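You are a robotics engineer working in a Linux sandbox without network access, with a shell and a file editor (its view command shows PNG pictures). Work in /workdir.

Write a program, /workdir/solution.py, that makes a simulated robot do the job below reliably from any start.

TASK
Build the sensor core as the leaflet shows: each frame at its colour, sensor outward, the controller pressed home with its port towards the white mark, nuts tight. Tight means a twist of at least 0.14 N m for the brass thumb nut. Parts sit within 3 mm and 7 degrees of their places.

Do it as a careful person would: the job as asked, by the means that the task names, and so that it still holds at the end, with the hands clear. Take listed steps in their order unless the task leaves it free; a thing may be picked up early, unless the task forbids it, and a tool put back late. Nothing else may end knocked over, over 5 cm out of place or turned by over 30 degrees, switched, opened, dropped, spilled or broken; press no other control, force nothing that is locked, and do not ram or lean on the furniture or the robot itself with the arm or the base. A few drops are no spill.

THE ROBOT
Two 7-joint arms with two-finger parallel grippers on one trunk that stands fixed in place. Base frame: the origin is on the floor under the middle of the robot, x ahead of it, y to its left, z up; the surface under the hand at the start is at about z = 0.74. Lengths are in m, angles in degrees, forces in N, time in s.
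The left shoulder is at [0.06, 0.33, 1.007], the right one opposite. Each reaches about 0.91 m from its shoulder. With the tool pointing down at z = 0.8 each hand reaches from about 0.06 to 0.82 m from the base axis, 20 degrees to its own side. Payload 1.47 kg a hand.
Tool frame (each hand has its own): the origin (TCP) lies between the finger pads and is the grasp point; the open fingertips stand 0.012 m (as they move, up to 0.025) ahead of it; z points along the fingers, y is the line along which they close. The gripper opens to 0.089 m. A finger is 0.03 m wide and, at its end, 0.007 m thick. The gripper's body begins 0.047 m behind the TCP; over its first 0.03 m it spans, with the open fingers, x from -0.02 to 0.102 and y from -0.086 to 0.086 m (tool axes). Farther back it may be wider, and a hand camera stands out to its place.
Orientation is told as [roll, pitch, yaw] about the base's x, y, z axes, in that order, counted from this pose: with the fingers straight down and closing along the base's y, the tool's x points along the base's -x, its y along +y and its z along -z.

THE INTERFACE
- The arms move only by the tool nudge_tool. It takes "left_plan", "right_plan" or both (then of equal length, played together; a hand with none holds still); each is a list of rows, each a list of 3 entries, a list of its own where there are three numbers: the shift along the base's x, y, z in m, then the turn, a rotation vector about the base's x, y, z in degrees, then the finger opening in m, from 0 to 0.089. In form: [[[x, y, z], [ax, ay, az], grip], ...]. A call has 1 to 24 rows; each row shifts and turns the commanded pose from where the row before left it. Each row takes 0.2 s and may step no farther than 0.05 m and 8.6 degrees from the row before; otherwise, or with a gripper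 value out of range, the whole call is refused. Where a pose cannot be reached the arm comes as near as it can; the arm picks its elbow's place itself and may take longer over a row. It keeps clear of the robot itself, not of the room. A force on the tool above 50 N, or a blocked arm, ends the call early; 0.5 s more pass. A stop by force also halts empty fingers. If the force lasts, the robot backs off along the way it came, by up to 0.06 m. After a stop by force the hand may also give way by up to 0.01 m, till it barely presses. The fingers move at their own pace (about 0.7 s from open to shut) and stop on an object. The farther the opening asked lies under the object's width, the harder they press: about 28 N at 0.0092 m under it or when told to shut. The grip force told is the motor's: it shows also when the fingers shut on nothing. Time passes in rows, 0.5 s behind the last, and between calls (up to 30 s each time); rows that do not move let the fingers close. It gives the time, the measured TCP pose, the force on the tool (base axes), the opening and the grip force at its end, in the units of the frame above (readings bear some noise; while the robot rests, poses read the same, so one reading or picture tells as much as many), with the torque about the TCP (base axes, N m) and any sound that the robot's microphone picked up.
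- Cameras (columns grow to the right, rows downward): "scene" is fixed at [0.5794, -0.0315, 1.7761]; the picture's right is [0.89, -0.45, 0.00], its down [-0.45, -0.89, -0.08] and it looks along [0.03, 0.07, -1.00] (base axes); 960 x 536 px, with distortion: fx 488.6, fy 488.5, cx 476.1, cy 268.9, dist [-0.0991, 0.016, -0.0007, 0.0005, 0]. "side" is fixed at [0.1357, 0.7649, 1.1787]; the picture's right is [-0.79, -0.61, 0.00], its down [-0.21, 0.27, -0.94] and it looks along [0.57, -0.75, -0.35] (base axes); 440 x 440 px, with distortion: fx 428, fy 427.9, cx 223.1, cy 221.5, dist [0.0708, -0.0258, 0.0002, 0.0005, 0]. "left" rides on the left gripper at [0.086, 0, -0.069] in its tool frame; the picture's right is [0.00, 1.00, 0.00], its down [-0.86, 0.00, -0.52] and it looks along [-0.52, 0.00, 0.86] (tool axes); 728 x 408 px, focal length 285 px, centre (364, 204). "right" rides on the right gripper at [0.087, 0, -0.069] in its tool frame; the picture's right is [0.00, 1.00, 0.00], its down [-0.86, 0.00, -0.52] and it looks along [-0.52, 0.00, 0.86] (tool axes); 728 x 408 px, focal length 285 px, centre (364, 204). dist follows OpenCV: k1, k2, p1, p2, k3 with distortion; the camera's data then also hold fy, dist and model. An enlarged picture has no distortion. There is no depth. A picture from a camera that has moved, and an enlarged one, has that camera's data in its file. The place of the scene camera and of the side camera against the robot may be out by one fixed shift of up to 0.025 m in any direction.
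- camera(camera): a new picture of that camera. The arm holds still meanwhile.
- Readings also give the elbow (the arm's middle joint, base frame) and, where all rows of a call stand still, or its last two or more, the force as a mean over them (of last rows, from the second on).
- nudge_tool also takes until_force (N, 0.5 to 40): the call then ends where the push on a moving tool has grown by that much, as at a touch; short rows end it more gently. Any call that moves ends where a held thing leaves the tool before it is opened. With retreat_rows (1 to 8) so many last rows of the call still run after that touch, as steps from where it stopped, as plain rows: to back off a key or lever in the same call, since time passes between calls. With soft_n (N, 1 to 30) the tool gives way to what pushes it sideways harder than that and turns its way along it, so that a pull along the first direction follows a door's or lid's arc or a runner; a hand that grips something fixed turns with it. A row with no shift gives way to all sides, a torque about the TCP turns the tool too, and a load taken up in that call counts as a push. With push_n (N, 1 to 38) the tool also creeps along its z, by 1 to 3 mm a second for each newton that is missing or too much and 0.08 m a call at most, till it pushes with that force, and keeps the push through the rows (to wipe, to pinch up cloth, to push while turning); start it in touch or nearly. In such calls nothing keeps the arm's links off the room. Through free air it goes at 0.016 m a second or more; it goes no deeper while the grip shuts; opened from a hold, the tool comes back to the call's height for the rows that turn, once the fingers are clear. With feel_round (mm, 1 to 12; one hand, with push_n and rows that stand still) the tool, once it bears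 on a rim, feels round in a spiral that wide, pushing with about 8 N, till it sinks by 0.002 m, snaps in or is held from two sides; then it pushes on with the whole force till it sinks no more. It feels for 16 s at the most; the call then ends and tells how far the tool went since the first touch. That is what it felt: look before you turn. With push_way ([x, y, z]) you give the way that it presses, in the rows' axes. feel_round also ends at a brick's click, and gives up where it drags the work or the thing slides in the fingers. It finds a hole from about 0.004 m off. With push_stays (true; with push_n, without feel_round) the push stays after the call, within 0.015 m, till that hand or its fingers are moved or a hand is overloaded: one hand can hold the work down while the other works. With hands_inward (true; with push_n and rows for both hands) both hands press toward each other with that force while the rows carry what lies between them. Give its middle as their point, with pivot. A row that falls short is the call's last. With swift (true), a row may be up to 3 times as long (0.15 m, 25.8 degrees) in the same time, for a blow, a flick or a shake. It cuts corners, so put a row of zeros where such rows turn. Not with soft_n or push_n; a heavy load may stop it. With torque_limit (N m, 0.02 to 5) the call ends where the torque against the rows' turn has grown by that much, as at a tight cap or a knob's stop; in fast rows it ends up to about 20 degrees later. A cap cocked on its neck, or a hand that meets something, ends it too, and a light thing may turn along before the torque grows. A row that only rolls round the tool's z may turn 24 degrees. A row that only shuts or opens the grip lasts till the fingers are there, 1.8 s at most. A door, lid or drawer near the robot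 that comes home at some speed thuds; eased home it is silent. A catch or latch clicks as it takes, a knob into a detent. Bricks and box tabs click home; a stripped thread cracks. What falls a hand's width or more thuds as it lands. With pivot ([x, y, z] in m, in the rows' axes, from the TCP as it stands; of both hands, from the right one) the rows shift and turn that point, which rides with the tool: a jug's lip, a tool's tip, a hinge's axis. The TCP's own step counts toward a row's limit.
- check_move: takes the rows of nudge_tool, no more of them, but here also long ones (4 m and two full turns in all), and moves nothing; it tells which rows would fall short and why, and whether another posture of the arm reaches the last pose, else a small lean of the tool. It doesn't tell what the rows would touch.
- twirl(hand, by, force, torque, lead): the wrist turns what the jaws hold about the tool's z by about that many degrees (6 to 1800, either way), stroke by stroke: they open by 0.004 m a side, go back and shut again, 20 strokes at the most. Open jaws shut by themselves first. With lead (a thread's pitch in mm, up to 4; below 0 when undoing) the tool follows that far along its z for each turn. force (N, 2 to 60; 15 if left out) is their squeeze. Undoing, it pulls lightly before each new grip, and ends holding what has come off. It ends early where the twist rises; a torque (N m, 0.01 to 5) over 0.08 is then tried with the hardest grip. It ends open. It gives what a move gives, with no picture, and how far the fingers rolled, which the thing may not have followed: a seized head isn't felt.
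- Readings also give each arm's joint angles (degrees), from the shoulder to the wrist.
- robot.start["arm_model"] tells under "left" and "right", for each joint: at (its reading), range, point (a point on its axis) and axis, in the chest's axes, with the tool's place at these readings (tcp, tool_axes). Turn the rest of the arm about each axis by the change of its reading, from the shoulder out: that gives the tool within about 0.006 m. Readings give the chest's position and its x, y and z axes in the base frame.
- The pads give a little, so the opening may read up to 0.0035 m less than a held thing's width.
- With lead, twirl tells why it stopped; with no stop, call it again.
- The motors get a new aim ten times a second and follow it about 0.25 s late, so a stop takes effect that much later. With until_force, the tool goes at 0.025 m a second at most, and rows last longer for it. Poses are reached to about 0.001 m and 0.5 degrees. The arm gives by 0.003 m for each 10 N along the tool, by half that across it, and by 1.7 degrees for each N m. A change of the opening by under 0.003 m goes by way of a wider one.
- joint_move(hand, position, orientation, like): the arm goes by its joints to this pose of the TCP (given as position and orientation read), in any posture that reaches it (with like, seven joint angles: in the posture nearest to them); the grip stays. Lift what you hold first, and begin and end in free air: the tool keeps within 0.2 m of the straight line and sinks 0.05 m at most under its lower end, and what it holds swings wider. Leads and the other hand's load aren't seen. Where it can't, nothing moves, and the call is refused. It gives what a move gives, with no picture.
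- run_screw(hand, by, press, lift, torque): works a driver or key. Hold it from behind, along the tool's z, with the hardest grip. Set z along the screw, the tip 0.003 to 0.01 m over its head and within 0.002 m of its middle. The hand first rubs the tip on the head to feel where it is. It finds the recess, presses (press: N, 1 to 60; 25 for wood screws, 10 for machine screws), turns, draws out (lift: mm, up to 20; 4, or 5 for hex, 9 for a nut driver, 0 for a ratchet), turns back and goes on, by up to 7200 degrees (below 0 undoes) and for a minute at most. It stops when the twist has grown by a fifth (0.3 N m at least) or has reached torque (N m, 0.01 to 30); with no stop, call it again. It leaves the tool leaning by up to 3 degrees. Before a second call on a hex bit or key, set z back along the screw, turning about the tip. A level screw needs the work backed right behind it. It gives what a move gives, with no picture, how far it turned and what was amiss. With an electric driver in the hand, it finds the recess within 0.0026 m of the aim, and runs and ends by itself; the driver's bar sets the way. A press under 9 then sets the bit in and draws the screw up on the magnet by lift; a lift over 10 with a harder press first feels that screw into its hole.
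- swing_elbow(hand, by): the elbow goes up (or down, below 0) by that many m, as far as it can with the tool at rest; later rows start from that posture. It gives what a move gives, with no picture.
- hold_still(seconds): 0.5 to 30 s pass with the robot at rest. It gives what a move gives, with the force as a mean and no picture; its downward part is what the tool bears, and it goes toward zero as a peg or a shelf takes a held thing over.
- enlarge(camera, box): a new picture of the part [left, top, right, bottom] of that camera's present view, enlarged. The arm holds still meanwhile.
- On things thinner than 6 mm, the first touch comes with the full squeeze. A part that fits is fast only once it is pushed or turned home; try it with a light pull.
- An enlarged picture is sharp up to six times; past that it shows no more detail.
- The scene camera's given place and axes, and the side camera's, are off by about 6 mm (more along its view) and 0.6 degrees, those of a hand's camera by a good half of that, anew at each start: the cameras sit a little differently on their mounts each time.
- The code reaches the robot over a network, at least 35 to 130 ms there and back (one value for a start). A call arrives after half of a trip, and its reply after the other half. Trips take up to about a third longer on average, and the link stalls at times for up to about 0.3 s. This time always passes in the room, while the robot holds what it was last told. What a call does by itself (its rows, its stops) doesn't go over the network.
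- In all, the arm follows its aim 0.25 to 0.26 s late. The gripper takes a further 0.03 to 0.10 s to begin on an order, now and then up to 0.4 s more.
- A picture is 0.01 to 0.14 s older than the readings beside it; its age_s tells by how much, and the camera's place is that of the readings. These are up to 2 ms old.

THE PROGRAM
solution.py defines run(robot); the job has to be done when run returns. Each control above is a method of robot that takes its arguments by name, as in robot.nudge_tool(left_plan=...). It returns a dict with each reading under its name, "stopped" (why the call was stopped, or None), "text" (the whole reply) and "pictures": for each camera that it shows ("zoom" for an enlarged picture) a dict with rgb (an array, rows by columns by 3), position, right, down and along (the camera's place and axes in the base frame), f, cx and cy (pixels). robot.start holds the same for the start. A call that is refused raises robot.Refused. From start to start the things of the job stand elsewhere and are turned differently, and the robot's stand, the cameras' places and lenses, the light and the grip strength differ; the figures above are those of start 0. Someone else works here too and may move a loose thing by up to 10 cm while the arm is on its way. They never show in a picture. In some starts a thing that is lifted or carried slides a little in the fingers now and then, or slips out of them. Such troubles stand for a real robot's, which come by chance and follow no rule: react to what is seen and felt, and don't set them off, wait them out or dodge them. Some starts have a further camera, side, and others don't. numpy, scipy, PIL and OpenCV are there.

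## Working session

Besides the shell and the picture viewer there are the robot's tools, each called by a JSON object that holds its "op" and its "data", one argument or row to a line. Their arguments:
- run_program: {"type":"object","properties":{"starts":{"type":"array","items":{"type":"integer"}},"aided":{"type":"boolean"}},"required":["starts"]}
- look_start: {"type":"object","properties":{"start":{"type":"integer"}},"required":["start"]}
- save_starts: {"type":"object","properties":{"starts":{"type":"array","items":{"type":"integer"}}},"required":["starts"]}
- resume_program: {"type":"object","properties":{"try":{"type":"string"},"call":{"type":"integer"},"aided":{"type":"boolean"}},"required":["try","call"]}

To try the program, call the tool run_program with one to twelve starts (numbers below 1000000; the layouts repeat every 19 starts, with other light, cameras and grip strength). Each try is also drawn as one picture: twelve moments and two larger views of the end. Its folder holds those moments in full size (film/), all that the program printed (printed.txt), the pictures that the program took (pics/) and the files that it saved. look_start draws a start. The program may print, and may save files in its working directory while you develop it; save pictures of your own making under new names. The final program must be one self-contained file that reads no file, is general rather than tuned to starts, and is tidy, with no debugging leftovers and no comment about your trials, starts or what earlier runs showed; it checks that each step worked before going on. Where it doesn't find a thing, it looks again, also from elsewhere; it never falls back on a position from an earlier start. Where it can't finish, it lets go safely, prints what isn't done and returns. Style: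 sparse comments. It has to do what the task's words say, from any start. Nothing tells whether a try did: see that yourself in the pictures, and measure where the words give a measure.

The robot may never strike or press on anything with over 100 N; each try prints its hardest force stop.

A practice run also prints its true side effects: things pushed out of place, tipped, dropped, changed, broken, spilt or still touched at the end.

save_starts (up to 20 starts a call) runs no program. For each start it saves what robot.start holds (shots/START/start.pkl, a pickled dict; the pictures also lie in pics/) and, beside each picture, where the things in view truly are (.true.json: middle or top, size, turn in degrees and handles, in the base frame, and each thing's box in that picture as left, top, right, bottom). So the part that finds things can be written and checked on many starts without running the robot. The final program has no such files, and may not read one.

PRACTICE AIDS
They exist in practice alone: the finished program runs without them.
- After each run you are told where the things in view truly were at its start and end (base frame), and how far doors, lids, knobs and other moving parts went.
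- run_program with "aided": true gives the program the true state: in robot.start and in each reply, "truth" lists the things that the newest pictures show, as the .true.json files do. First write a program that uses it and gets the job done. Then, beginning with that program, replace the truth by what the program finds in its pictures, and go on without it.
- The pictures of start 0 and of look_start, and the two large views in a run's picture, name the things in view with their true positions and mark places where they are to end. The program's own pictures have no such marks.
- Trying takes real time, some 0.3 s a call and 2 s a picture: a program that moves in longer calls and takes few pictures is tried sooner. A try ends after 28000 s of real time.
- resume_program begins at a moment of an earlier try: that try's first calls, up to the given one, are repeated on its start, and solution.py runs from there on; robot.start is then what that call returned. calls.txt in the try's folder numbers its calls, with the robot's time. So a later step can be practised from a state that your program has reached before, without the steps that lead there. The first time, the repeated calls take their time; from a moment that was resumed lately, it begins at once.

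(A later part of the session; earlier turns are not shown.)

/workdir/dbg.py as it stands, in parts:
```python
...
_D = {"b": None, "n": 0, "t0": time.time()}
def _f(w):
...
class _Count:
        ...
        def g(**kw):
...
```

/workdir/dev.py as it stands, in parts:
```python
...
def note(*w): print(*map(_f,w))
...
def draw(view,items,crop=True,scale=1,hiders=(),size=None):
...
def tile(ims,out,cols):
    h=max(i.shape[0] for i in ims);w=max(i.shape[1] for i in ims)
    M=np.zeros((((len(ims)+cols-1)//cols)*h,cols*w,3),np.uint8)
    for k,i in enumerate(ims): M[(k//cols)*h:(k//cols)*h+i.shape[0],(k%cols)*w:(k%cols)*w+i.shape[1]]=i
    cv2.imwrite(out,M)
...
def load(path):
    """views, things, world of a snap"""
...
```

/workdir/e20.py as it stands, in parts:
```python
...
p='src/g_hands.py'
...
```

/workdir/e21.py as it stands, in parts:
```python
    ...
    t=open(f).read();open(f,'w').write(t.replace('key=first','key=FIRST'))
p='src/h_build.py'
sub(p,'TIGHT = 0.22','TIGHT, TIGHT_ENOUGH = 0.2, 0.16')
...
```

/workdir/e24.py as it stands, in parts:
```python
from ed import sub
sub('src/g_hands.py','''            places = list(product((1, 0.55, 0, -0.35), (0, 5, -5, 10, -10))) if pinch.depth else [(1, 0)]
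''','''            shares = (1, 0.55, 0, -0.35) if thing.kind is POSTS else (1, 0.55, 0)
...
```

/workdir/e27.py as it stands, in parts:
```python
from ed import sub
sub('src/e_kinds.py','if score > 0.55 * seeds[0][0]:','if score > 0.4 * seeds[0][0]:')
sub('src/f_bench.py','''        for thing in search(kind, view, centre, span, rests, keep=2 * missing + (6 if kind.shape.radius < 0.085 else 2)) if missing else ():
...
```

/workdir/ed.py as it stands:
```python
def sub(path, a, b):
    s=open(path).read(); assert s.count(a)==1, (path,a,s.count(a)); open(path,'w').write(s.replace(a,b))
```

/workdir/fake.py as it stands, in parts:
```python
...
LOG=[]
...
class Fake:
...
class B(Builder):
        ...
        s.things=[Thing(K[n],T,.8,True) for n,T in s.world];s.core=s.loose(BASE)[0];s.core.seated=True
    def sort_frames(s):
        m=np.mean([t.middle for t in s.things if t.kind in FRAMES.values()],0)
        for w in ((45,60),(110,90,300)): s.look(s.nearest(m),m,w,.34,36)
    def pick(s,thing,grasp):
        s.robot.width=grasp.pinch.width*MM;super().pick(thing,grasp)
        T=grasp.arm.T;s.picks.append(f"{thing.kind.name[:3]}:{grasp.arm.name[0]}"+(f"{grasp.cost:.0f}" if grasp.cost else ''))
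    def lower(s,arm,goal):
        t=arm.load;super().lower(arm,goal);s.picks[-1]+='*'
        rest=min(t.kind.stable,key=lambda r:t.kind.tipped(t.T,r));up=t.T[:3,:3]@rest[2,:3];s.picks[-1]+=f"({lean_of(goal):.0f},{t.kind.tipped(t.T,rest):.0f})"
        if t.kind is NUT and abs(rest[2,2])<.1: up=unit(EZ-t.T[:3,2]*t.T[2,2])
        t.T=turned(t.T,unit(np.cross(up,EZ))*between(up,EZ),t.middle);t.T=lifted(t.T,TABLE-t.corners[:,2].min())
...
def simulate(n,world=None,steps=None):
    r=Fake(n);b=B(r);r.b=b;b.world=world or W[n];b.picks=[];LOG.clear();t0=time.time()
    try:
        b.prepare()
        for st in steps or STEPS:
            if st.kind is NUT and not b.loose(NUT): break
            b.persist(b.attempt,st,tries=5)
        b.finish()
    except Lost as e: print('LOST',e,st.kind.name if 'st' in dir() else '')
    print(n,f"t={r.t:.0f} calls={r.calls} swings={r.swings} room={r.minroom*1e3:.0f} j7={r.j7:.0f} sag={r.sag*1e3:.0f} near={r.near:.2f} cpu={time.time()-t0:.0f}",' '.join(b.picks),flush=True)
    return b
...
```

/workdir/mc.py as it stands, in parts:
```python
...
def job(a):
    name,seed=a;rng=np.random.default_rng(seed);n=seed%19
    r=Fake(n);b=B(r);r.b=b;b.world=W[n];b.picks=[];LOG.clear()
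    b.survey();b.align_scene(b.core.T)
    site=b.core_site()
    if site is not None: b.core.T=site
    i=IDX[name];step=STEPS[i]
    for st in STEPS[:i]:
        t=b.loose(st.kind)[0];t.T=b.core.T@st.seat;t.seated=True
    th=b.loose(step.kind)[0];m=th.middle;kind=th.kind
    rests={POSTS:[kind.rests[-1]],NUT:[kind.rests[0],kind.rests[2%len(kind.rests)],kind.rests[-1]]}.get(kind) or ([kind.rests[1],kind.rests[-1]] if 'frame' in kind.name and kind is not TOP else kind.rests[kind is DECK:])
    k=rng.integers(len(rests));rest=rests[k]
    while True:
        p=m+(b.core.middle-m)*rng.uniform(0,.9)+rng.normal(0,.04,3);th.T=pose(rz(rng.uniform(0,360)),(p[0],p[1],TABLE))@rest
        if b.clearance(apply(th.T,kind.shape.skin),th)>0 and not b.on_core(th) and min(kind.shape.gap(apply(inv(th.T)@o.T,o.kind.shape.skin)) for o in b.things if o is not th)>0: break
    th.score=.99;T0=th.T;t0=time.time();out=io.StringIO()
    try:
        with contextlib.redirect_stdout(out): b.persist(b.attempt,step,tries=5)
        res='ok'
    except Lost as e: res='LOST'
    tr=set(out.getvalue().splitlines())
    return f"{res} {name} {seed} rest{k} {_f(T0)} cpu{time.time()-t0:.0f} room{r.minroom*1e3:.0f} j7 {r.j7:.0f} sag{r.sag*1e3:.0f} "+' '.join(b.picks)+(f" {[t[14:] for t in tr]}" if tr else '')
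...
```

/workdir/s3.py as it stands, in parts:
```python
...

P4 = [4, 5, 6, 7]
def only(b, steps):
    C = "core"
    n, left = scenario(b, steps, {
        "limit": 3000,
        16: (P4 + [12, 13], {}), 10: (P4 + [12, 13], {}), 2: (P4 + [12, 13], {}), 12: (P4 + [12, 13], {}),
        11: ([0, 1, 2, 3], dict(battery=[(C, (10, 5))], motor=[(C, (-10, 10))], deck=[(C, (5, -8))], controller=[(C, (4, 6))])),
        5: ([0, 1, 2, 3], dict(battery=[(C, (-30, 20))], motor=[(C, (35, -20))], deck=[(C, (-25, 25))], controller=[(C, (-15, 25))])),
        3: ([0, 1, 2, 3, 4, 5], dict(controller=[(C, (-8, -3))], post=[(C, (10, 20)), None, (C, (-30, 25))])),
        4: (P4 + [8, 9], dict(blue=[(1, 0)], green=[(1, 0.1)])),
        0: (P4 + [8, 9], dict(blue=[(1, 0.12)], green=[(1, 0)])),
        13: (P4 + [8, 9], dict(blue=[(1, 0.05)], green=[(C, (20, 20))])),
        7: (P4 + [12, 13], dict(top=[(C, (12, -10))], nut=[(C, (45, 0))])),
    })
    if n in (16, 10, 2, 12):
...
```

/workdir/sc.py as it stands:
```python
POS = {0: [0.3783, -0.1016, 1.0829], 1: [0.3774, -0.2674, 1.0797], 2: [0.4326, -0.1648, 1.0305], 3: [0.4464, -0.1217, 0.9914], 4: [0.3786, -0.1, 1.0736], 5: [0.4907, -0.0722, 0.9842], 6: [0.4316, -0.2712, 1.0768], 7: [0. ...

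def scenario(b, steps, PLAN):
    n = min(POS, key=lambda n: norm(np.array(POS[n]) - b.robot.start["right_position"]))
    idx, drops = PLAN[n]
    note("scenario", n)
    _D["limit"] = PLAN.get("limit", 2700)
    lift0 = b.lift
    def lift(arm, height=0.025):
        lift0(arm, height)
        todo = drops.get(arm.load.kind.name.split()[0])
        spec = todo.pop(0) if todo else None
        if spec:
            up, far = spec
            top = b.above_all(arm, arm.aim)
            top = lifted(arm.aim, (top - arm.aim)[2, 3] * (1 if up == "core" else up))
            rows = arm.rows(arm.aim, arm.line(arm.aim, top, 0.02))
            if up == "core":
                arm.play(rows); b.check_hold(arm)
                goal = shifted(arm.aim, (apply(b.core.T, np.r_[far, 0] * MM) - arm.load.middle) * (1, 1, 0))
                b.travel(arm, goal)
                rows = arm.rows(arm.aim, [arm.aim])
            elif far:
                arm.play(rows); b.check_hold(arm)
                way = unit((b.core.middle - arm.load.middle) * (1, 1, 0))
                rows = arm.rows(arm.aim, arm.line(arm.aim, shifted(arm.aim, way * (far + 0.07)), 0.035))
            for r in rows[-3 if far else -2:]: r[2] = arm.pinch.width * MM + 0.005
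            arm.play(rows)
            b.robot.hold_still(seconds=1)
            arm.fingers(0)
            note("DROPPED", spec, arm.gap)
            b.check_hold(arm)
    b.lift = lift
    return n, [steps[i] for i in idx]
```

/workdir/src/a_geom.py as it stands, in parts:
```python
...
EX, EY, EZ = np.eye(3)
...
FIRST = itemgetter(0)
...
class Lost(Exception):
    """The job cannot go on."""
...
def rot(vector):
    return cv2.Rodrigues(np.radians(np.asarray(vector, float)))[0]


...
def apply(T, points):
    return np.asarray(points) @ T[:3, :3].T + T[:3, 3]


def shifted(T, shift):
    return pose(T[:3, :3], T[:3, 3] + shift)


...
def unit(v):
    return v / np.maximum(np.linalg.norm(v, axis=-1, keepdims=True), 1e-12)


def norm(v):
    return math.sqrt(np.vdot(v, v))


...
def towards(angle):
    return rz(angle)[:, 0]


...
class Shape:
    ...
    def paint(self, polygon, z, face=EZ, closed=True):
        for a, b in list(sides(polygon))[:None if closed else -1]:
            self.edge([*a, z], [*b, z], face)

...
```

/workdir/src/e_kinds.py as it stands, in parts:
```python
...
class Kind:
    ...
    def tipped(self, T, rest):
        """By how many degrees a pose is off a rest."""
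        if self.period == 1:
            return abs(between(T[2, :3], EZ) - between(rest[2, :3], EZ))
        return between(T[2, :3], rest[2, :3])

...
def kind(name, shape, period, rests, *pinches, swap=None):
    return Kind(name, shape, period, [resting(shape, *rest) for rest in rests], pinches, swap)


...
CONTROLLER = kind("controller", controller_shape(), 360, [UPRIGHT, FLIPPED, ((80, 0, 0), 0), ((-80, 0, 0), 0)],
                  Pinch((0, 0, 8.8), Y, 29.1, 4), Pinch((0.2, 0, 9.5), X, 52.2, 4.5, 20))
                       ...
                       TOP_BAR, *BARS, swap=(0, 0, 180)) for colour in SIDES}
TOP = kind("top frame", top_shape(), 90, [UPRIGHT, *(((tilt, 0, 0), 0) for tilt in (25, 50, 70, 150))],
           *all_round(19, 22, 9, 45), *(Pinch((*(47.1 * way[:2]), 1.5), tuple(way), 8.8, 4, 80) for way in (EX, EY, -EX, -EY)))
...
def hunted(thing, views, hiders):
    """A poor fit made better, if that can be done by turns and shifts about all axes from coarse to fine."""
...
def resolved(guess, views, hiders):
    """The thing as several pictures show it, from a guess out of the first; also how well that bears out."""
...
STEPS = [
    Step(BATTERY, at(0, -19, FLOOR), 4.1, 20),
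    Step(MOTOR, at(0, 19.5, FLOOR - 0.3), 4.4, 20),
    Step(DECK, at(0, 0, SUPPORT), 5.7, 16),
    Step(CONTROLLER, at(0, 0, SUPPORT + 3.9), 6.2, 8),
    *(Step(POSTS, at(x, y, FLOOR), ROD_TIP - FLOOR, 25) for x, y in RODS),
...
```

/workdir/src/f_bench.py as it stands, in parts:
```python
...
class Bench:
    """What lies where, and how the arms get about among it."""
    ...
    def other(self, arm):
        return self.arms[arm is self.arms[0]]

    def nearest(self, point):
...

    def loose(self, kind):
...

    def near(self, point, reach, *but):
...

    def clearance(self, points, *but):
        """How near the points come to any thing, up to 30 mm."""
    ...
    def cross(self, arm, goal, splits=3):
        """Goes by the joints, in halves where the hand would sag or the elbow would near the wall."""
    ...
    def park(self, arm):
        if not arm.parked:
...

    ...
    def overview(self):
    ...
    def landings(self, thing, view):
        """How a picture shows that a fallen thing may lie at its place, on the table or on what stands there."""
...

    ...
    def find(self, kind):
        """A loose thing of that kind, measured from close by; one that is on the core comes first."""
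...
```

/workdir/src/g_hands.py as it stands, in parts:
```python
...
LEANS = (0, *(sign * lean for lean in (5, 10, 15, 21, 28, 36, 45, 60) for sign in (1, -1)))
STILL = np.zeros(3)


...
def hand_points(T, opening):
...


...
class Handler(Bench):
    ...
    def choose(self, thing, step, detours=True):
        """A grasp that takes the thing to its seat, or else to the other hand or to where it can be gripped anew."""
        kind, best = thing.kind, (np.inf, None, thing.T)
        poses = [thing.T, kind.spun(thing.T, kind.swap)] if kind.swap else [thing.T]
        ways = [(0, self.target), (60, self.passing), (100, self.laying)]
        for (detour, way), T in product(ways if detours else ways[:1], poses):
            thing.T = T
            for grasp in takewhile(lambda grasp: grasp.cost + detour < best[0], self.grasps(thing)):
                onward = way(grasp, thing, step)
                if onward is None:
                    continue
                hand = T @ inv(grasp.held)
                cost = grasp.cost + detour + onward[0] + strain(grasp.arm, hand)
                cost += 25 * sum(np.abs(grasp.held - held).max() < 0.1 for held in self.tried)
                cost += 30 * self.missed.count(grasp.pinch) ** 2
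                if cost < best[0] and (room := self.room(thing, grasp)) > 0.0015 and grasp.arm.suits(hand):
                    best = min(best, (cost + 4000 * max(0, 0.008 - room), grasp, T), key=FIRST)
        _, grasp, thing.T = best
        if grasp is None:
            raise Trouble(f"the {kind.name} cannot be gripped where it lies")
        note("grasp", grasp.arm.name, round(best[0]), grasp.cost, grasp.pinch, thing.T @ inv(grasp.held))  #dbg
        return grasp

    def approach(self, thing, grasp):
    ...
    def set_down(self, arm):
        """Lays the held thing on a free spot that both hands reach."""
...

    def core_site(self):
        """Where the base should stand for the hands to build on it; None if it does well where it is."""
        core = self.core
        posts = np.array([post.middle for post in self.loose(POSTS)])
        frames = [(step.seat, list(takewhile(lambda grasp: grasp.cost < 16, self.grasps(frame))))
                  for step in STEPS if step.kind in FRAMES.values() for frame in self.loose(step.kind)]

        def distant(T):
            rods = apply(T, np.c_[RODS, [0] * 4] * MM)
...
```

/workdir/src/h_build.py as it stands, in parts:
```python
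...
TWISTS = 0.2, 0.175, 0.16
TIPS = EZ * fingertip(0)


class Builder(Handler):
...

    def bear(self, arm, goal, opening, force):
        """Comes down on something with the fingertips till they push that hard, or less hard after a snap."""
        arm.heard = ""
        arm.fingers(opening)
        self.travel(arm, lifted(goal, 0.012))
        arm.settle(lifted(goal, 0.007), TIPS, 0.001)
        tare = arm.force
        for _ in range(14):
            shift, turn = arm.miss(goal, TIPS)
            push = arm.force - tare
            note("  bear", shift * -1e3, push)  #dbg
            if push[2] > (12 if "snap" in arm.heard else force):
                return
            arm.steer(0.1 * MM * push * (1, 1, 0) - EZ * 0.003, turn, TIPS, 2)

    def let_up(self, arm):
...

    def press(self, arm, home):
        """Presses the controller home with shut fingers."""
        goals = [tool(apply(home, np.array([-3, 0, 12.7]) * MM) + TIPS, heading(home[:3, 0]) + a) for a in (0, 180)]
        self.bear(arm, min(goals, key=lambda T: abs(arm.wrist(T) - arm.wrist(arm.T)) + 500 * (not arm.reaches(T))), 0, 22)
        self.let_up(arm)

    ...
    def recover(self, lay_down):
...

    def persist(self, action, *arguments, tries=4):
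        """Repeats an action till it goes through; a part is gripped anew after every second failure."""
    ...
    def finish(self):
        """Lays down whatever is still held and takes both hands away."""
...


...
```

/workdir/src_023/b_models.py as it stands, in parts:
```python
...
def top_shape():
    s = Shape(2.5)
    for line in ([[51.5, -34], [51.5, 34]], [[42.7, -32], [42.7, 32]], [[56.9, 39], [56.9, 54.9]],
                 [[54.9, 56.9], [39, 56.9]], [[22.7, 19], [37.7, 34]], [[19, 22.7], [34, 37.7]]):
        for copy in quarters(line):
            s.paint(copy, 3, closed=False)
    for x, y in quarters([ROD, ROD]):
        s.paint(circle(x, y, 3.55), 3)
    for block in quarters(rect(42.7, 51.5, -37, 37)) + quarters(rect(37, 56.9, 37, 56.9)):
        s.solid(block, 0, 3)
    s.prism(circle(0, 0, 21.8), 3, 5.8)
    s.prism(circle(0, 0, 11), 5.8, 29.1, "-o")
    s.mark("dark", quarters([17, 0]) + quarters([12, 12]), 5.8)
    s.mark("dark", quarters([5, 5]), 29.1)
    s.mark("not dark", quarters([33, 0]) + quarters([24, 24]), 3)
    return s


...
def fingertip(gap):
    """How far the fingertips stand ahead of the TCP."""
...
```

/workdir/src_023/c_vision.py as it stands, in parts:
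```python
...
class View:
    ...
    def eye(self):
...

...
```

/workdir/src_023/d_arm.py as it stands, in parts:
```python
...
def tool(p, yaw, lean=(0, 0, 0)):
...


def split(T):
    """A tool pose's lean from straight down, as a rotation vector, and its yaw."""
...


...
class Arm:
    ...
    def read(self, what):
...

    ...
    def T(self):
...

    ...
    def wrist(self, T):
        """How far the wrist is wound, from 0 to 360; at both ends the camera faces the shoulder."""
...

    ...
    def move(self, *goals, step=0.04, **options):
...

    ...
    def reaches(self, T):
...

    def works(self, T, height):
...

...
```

```bash
cd /workdir && python3 - <<'E'
from ed import sub
sub('fake.py','''        rest=min(t.kind.stable,key=lambda r:t.kind.tipped(t.T,r));up''','''        u=t.T[2,:3].copy();C=t.kind.shape.middle+(EZ*.002 if t.kind is CONTROLLER else 0)-t.kind.shape.corners
        for _ in range(60):
            a=unit(np.cross(u,[.3,.5,.8]));c=[unit(u+.03*(rot(u*k)@a)) for k in range(0,360,20)]+[u];u=min(c,key=lambda v:(C@v).max())
        P=np.eye(4);P[2,:3]=u
        rest=min(t.kind.stable,key=lambda r:t.kind.tipped(P,r));up''')
sub('fake.py',"    def sort_frames(s):","    def overview(s): raise Lost('unseen')\n    def sort_frames(s):")
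sub('mc.py',"except Lost as e: res='LOST'","except Lost as e: res='LOST '+str(e)[:6]")
sub('mc.py',"tries=5)","tries=7)")
E
time OMP_NUM_THREADS=1 python3 mc.py controller,deck,battery 16 2>&1 | cut -c1-200
```

```text
ok controller 0 rest3 (758.3,89.6,753.7|-31.4 t80.0) cpu22 room15 j7 162 sag5 con:r56*(35,1) con:l50*(70,0) con:l
ok controller 1 rest1 (674.5,4.9,752.7|-89.9 t180.0) cpu8 room8 j7 152 sag7 con:l113*(65,70) con:r
ok controller 2 rest3 (643.3,-86.9,753.7|-97.7 t80.0) cpu15 room16 j7 169 sag4 con:r50*(70,0) con:l
ok controller 3 rest3 (629.2,1.3,753.7|155.9 t80.0) cpu20 room19 j7 170 sag4 con:r30*(70,10) con:r
ok controller 4 rest2 (658.1,76.0,753.7|135.5 t80.0) cpu13 room26 j7 166 sag5 con:l50*(70,0) con:l
ok controller 5 rest2 (529.8,163.3,753.7|-125.1 t80.0) cpu23 room7 j7 169 sag5 con:l45*(70,5) con:l
ok controller 6 rest1 (710.4,-17.9,752.7|3.2 t180.0) cpu19 room29 j7 150 sag7 con:l148*(30,10) con:l50*(70,0) con:r
LOST unseen controller 7 rest3 (886.3,-80.4,753.7|109.1 t80.0) cpu0 room1000 j7 156 sag0 
ok controller 8 rest2 (625.0,128.8,753.7|86.9 t80.0) cpu12 room11 j7 155 sag3 con:l50*(70,0) con:r
ok controller 9 rest1 (701.0,150.8,752.7|-77.5 t180.0) cpu7 room28 j7 167 sag6 con:l113*(65,70) con:l
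ok controller 10 rest3 (644.5,122.7,753.7|48.9 t80.0) cpu10 room18 j7 161 sag6 con:l50*(70,0) con:l
ok controller 11 rest0 (597.1,-54.9,740.0|-25.8) cpu2 room28 j7 156 sag0 con:l
ok controller 12 rest2 (682.2,46.9,753.7|-118.6 t80.0) cpu10 room18 j7 155 sag3 con:l56*(30,14) con:r
ok controller 13 rest3 (594.4,4.3,753.7|103.1 t80.0) cpu38 room28 j7 163 sag5 con:l45*(5,0) con:l45*(70,5) con:l
ok controller 14 rest0 (736.0,108.8,740.0|-177.4) cpu2 room20 j7 158 sag0 con:l5
ok controller 15 rest3 (661.4,42.6,753.7|119.2 t80.0) cpu11 room8 j7 158 sag6 con:l50*(70,0) con:l
ok deck 0 rest1 (734.0,-105.9,750.1|-31.4 t180.0) cpu26 room11 j7 168 sag3 dec:r13*(5,0) dec:r73*(70,65) dec:r
ok deck 1 rest0 (672.5,-341.9,740.0|-89.9) cpu1 room102 j7 144 sag0 dec:r
LOST trying deck 2 rest1 (666.3,-201.7,750.1|-97.7 t180.0) cpu103 room16 j7 157 sag0  ['the deck cannot be gripped where it lies.']
ok deck 3 rest1 (682.9,-98.6,750.1|155.9 t180.0) cpu28 room13 j7 169 sag6 dec:r8*(0,0) dec:r73*(70,65) dec:r
ok deck 4 rest1 (651.3,-7.9,750.1|133.1 t180.0) cpu21 room12 j7 168 sag4 dec:l72*(70,74) dec:l
ok deck 5 rest1 (474.0,79.6,750.1|138.0 t180.0) cpu21 room6 j7 168 sag5 dec:r64*(70,74) dec:l
ok deck 6 rest0 (702.5,-98.2,740.0|3.2) cpu1 room165 j7 144 sag0 dec:r
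ok deck 7 rest1 (606.6,-90.1,750.1|-45.5 t180.0) cpu24 room148 j7 162 sag7 dec:r72*(70,74) dec:r
ok deck 8 rest1 (629.2,-12.8,750.1|86.9 t180.0) cpu22 room11 j7 155 sag2 dec:l73*(70,65) dec:r
ok deck 9 rest0 (604.3,-69.2,740.0|-30.5) cpu1 room97 j7 157 sag0 dec:r
ok deck 10 rest1 (639.4,1.4,750.1|-62.9 t180.0) cpu20 room12 j7 159 sag0 dec:r73*(70,65) dec:l
ok deck 11 rest0 (601.6,-191.3,740.0|132.8) cpu1 room76 j7 156 sag0 dec:r
ok deck 12 rest1 (550.7,-47.7,750.1|1.0 t180.0) cpu23 room23 j7 169 sag6 dec:r73*(70,65) dec:r
ok deck 13 rest1 (581.6,-17.4,750.1|-19.3 t180.0) cpu43 room-0 j7 155 sag2 dec:r13*(5,0) dec:r73*(70,65) dec:l
ok deck 14 rest0 (589.9,88.7,740.0|-91.3) cpu2 room20 j7 148 sag0 dec:l
ok deck 15 rest1 (468.9,-18.7,750.1|-78.0 t180.0) cpu26 room10 j7 166 sag5 dec:r64*(70,74) dec:l
ok battery 0 rest5 (651.6,11.8,771.2|-31.4 t90.0) cpu18 room8 j7 151 sag7 bat:r25*(70,5) bat:l
ok battery 1 rest2 (432.7,-56.1,753.7|-89.9 t90.0) cpu29 room36 j7 156 sag6 bat:r40*(70,10) bat:r
ok battery 2 rest5 (663.0,-28.4,771.2|-97.7 t90.0) cpu19 room5 j7 157 sag6 bat:l25*(70,5) bat:l
ok battery 3 rest4 (492.8,-2.8,771.2|155.9 t90.0) cpu26 room3 j7 169 sag4 bat:r*(70,20) bat:r
ok battery 4 rest4 (671.3,-99.7,771.2|135.5 t90.0) cpu26 room9 j7 157 sag7 bat:r20*(70,30) bat:l
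ok battery 5 rest4 (565.4,71.6,771.2|-125.1 t90.0) cpu20 room7 j7 162 sag4 bat:l25*(70,5) bat:l
ok battery 6 rest2 (353.6,-15.0,753.7|118.8 t90.0) cpu21 room18 j7 155 sag6 bat:l40*(70,10) bat:l
ok battery 7 rest5 (646.8,-469.8,771.2|109.1 t90.0) cpu13 room98 j7 164 sag7 bat:r*(70,20) bat:r
ok battery 8 rest4 (645.1,43.2,771.2|86.9 t90.0) cpu20 room24 j7 155 sag4 bat:l25*(70,5) bat:l
ok battery 9 rest2 (646.3,167.8,753.7|-30.5 t90.0) cpu19 room30 j7 162 sag7 bat:l45*(70,5) bat:l
ok battery 10 rest4 (677.6,-193.5,771.2|48.9 t90.0) cpu16 room12 j7 155 sag6 bat:r5*(70,15) bat:r
ok battery 11 rest0 (719.6,-162.3,740.0|132.8) cpu1 room100 j7 156 sag0 bat:r
ok battery 12 rest3 (456.3,-17.2,753.7|-85.1 t90.0) cpu42 room16 j7 155 sag4 bat:r30*(70,20) bat:l
ok battery 13 rest5 (581.2,-50.5,771.2|-19.3 t90.0) cpu29 room20 j7 155 sag4 bat:r*(70,20) bat:l
ok battery 14 rest0 (549.4,-12.7,740.0|-162.6) cpu5 room18 j7 148 sag0 bat:l20
ok battery 15 rest5 (406.3,25.8,771.2|52.6 t90.0) cpu21 room6 j7 154 sag3 bat:l5*(70,15) bat:l
real	8m37.701s
user	16m37.550s
sys	0m0.551s
```

```bash
cd /workdir && python3 - <<'E'
from ed import sub
H='src/h_build.py';G='src/g_hands.py';K='src/e_kinds.py'
s=open(H).read()
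a=s.index('    def bear('); b=s.index('    def press(')
moved=s[a:b]; open(H,'w').write(s[:a]+s[b:])
sub(H,'\nTIPS = EZ * fingertip(0)','')
sub(G,'STILL = np.zeros(3)\n','STILL, TIPS = np.zeros(3), EZ * fingertip(0)\n')
sub(G,'''    def core_site(self):''',moved+'''    def drag(self, thing):
        """Draws a thing that cannot be gripped into the open, with shut fingertips pressed on top of it."""
        arm, skin, options = self.nearest(thing.middle), apply(thing.T, thing.kind.shape.skin), []
        tight = min(self.clearance(skin, thing), 0.002) - 0.0015
        for way in (0.05 * towards(angle) for angle in range(0, 360, 30)):
            rooms = [self.clearance(skin + way * share, thing) for share in (0.1, 0.3, 0.6, 1)]
            for point, yaw in product(skin[::len(skin) // 20] if min(rooms) > tight else (), range(0, 360, 30)):
                top = skin[np.linalg.norm((skin - point)[:, :2], axis=1) < 0.012, 2].max()
                T = tool((*point[:2], top + TIPS[2]), yaw)
                cost = 0.3 * norm((point - thing.middle)[:2]) - sum(rooms) + abs(arm.wrist(T) - 180) / 1e5
                options.append((cost, T, way))
        for _, T, way in sorted(options, key=FIRST):
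            path = (hand_points(shifted(T, way * share), 0) for share in (0, 0.3, 0.6, 1))
            if arm.works(T, 0.12) and arm.reaches(shifted(T, way)) and all(self.clearance(p, thing) > 0.002 for p in path):
                note("drag", thing, T, way)  #dbg
                self.park(self.other(arm))
                self.bear(arm, T, 0, 3)
                arm.move(shifted(arm.aim, way), step=0.005, until_force=12)
                thing.T, self.missed = shifted(thing.T, way), []
                return self.let_up(arm)

    def core_site(self):''')
sub(G,'''        _, grasp, thing.T = best
        if grasp is None:
            raise''','''        _, grasp, thing.T = best
        if grasp is None or self.missed.count(grasp.pinch) > 2:
            if self.missed and detours:
                self.drag(thing)
            self.missed.append(None)
            raise''')
E
./mk
cat > t45.py <<'E'
from dev import *
from dev import _f
b=Bench.__new__(Bench)
views,things,world=load('runs/023_start31/k040_wide.pkl');b.things=world;b.core=world[0]
th=next(t for t in world if t.kind is TOP);print(_f(th),_f(b.core))
t=time.time();G=sorted(b.landings(th,views[0]),key=lambda g:-g.score);print(_f(G[:6]),time.time()-t)
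for k in (41,42,43,45):
    v2,tt,_=load(f'runs/023_start31/k0{k}_close.pkl');hid=b.near(b.core.middle,.1,th)
    t=time.time()
    _,best=max((resolved(g,[views[0],v2[1]],hid) for g in G[:8]),key=FIRST);print(k,_f(best),best.edges)
    best=hunted(best,[views[0],v2[1]],hid);print('  ',_f(best),best.edges,time.time()-t)
E
OMP_NUM_THREADS=1 python3 t45.py
```

```text
unused ['os']
<top frame (507.0,54.0,750.0|0.0) s0.60> <base (501.2,79.9,740.0|-102.3) s0.60>
[<top frame (485.9,44.4,818.5|80.9 t70.0) s0.48> <top frame (485.5,25.5,858.6|81.3 t50.0) s0.34> <top frame (554.0,101.6,839.0|-73.0 t25.0) s0.29> <top frame (499.9,36.3,833.6|45.7 t50.0) s0.25> <top frame (513.4,37.5,818.5|60.7 t70.0) s0.16> <top frame (562.4,96.0,868.5|-162.5 t70.0) s0.00>] 22.558905601501465
41 <top frame (466.7,41.8,854.0|81.7 t73.4) s0.28> 0.259948105724867
   <top frame (466.7,41.8,854.0|81.7 t73.4) s0.28> 0.259948105724867 15.200456857681274
42 <top frame (491.8,48.2,797.1|80.5 t69.0) s0.31> 0.21862481823724936
   <top frame (500.0,58.0,799.2|85.9 t71.9) s0.42> 0.3512671413034105 14.854046106338501
43 <top frame (492.1,47.2,797.0|79.4 t68.1) s0.28> 0.23453356086237592
   <top frame (499.0,58.1,793.6|87.9 t65.4) s0.52> 0.3779945206588071 15.088504552841187
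45 <top frame (486.2,44.0,818.4|80.4 t67.6) s0.41> 0.3880486026544524
   <top frame (486.2,44.0,818.4|80.4 t67.6) s0.41> 0.3880486026544524 12.836071014404297/workdir/src/c_vision.py:191: RuntimeWarning: divide by zero encountered in scalar divide
  weights = np.where(wanted, 1 / wanted.sum(), -1 / max(1, (~wanted).sum()))
```

```bash
cd /workdir && sed -i 's/for tilt in (25, 50, 70, 150))/for tilt in (25, 50, 70))/' src/e_kinds.py && cat > t45.py <<'E'
from dev import *
from dev import _f
b=Bench.__new__(Bench)
views,things,world=load('runs/023_start31/k040_wide.pkl');b.things=world;b.core=world[0]
th=next(t for t in world if t.kind is TOP)
G=sorted(b.landings(th,views[0]),key=lambda g:-g.score)
ims=[]
for k in (42,43):
    v2,tt,_=load(f'runs/023_start31/k0{k}_close.pkl');hid=b.near(b.core.middle,.1,th);V=[views[0],v2[1]]
    _,best=max((resolved(g,V,hid) for g in G[:8]),key=FIRST);print(k,_f(best),best.edges)
    for i in range(3):
        t=time.time();best=hunted(best,V,hid);print('  ',_f(best),best.edges,time.time()-t)
    ims+=[draw(v,[best.body],hiders=hid,size=(480,360)) for v in V]
tile(ims[2:],'v/a.jpg',2)
E
OMP_NUM_THREADS=1 python3 t45.py
```

```text
42 <top frame (491.8,48.2,797.1|80.5 t69.0) s0.31> 0.21862481823724936
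   <top frame (500.0,58.0,799.2|85.9 t71.9) s0.42> 0.3512671413034105 7.642140626907349
   <top frame (499.8,57.3,799.5|87.5 t68.7) s0.43> 0.3655674194216829 7.83642315864563
   <top frame (500.0,56.6,801.2|88.1 t71.2) s0.43> 0.37217279233265 6.920608997344971
43 <top frame (492.1,47.2,797.0|79.4 t68.1) s0.28> 0.23453356086237592
   <top frame (499.0,58.1,793.6|87.9 t65.4) s0.52> 0.3779945206588071 6.493452072143555
   <top frame (499.0,58.1,793.6|87.9 t65.4) s0.52> 0.3779945206588071 7.541501522064209
   <top frame (499.0,58.1,793.6|87.9 t65.4) s0.52> 0.3779945206588071 8.16779899597168
```

View /workdir/v/a.jpg

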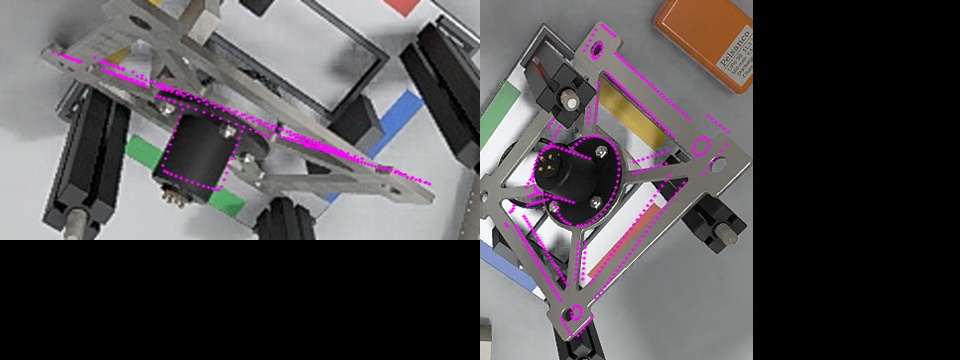

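```bash
cd /workdir && python3 - <<'E'
from ed import sub
sub('src/b_models.py','''            s.paint(copy, 3, closed=False)
''','''            s.paint(copy, 3, closed=False)
            s.paint(copy, 0, -EZ, closed=False)
''')
E
OMP_NUM_THREADS=1 python3 t45.py
```

```text
42 <top frame (500.0,55.3,803.0|90.2 t69.0) s0.42> 0.3856144147723659
   <top frame (502.6,59.2,796.8|77.2 t53.9) s0.55> 0.658941644450453 8.694029331207275
   <top frame (502.6,59.2,796.8|77.2 t53.9) s0.55> 0.658941644450453 9.028934478759766
   <top frame (502.6,59.2,796.8|77.2 t53.9) s0.55> 0.658941644450453 8.904535293579102
43 <top frame (500.2,56.3,799.8|91.0 t68.1) s0.50> 0.3196176924469577
   <top frame (502.5,59.0,797.1|77.2 t53.8) s0.58> 0.6838672211743037 9.450445890426636
   <top frame (502.5,59.0,797.1|77.2 t53.8) s0.58> 0.6838672211743037 9.036427736282349
   <top frame (502.5,59.0,797.1|77.2 t53.8) s0.58> 0.6838672211743037 9.338345289230347
```

```bash
cd /workdir && cat > t46.py <<'E'
import fake,io,contextlib,multiprocessing as mp
from fake import *
from fake import _f
def job(a):
    run,f,idx,T=a
    n=int(run.split('start')[1])%19
    _,things,world=load(sorted(glob.glob(f'runs/{run}/{f}'))[-1]);r=Fake(n);b=B(r);r.b=b;b.picks=[];LOG.clear()
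    for arm in b.arms: b.park(arm)
    b.things=world;b.core=world[0];step=STEPS[idx];th=b.loose(step.kind)[0];th.T=things[0].T if T is None else T;th.score=.99
    t0=time.time();out=io.StringIO()
    try:
        with contextlib.redirect_stdout(out): b.persist(b.attempt,step,tries=6)
        res='ok'
    except Lost as e: res='LOST'
    return f"{run} {res} cpu{time.time()-t0:.0f} {b.picks} {out.getvalue()[:200]} "+'\n'.join(l for l in LOG if l.startswith(('grasp','drag')))
if __name__=='__main__':
    _,tt,w=load('runs/023_start31/k042_close.pkl')
    import subprocess
    jobs=[('023_start0','k070_close.pkl',8,None),('023_start5','k*_close.pkl',0,None),('023_start3','k*_close.pkl',3,None),('023_start13','k*_close.pkl',9,None)]
    with mp.Pool(2) as p:
        for r in p.imap(job,jobs): print(r,flush=True)
E
OMP_NUM_THREADS=1 python3 t46.py; OMP_NUM_THREADS=1 python3 mc.py deck 2,
```

```text
023_start0 ok cpu12 ['blu:l44']  grasp left 70 44 w2 (528.2,138.7,833.5|-176.5 t174.2)
023_start5 ok cpu35 ['bat:l35*(70,29)', 'bat:l']  grasp left 277 35.2 w62.4 (389.6,217.6,776.0|44.9 t163.1)
grasp left 2 0 w27.4 (360.0,-40.0,770.5|-81.0 t180.0)
023_start3 ok cpu26 ['con:r40*(5,2)', 'con:r148*(30,10)', 'con:r50*(70,0)', 'con:l']  grasp right 686 40 w29.1 (420.9,-19.7,768.6|-49.3 t179.0)
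grasp right 535 148 w52.2 (410.7,-28.1,766.5|40.7 t120.0)
grasp right 185 50 w52.2 (409.5,-7.9,771.1|130.7 t170.0)
grasp left 9 0 w29.1 (539.9,20.2,769.8|-53.9 t180.0)
023_start13 LOST cpu9 ['gre:l'] Trying again: the fingers did not close on the green frame.
Trying again: the fingers did not close on the green frame.
Trying again: the fingers did not close on the green frame.
Trying again: the fi grasp left 76 0 w8.3 (514.2,5.9,799.7|-131.4 t175.5)
ok deck 2 rest1 (666.3,-201.7,750.1|-97.7 t180.0) cpu40 room16 j7 166 sag4 dec:r73*(70,65) dec:r ['the deck cannot be gripped where it lies.']
```

```bash
cd /workdir && python3 - <<'E'
s=open('sc.py').read()
s=s.replace('def scenario(b, steps, PLAN):','def scenario(b, PLAN):')
s=s.replace('''    idx, drops = PLAN[n]
''','''    if norm(np.array(POS[n]) - b.robot.start["right_position"]) > 0.0006 or n not in PLAN:
        return
    idx, drops = PLAN[n]
''')
s=s.replace('''    _D["limit"] = PLAN.get("limit", 2700)
''','''    _D["limit"] = PLAN.get("limit", 2700)
    chosen, persist0 = [STEPS[i] for i in idx], b.persist
    b.left = lambda: [s for s in chosen if s not in b.done]
    def flip(step):
        kind = step.kind; rests, target0 = kind.rests, b.target
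        over = next(r for r in rests if r[2, 2] < -0.99)
        kind.rests, b.target = [over] + [r for r in rests if r is not over], lambda *a: None
        try:
            for _ in range(4):
                thing = b.find(kind)
                if thing.T[2, 2] < -0.9:
                    break
                try:
                    grasp = b.choose(thing, step); b.pick(thing, grasp); b.lift(grasp.arm); b.set_down(grasp.arm)
                except Trouble as t:
                    note("FLIP trouble", t); b.recover(lambda thing: True)
        finally:
            kind.rests, b.target = rests, target0
        note("FLIPPED", thing)
    def persist(action, *args, **kw):
        if action != b.attempt:
            return persist0(action, *args, **kw)
        try:
            if args[0].kind.name in drops.get("flip", ()):
                flip(args[0])
            persist0(action, *args, tries=10)
        except Lost as e:
            note("GAVE UP", e)
            if "real time" in str(e): raise
            chosen.remove(args[0]); b.finish()
    b.persist = persist
''')
s=s.replace("    return n, [steps[i] for i in idx]\n","")
open('sc.py','w').write(s)
open('s5.py','w').write(s+'''
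P4 = [4, 5, 6, 7]
def only(b):
    C = "core"
    scenario(b, {
        "limit": 5400,
        3: ([0, 1, 2, 3] + P4, dict(flip=("controller", "deck", "battery"), post=[(C, (10, 20)), None, (1, 0.05), None, (0.6, 0)])),
        11: ([0, 1, 2, 3] + P4, dict(flip=("controller", "motor"), battery=[(C, (40, 0))], deck=[(1, 0.05)], post=[(C, (-40, 45)), None, (1, 0)])),
        5: ([0, 1, 2, 3], dict(battery=[(C, (-30, 20))], motor=[(C, (35, -20))], deck=[(C, (-25, 25))], controller=[(C, (-15, 25)), (1, 0.05), (1, 0)])),
        0: (P4 + [8, 9, 10, 11], dict(blue=[(1, 0.12)], green=[(1, 0)], red=[(C, (0, -55))], yellow=[(C, (20, 10))])),
        7: (P4 + [8, 9, 10, 11, 12, 13], dict(top=[(C, (12, -10)), (C, (55, 20))], nut=[(C, (20, 25))], red=[(0.7, 0)])),
        16: (P4 + [12, 13, 14, 15, 16], dict(nut=[(1, 0.05), None, (C, (47, 20)), None, (1, 0)])),
    })
''')
E
./mk s5.py; cp -r src src_025; OMP_NUM_THREADS=1 python3 fake.py 2 | cut -c1-200
```

```text
unused ['os']
2 t=1968 calls=475 swings=172 room=4 j7=157 sag=5 near=0.17 cpu=135 bas:l*(0,0) bat:l23 mot:r dec:r con:l10*(10,0) con:l pos:r pos:r pos:r pos:r blu:l gre:l red:l yel:l top:l nut:r nut:l28*(70,20) nut
```

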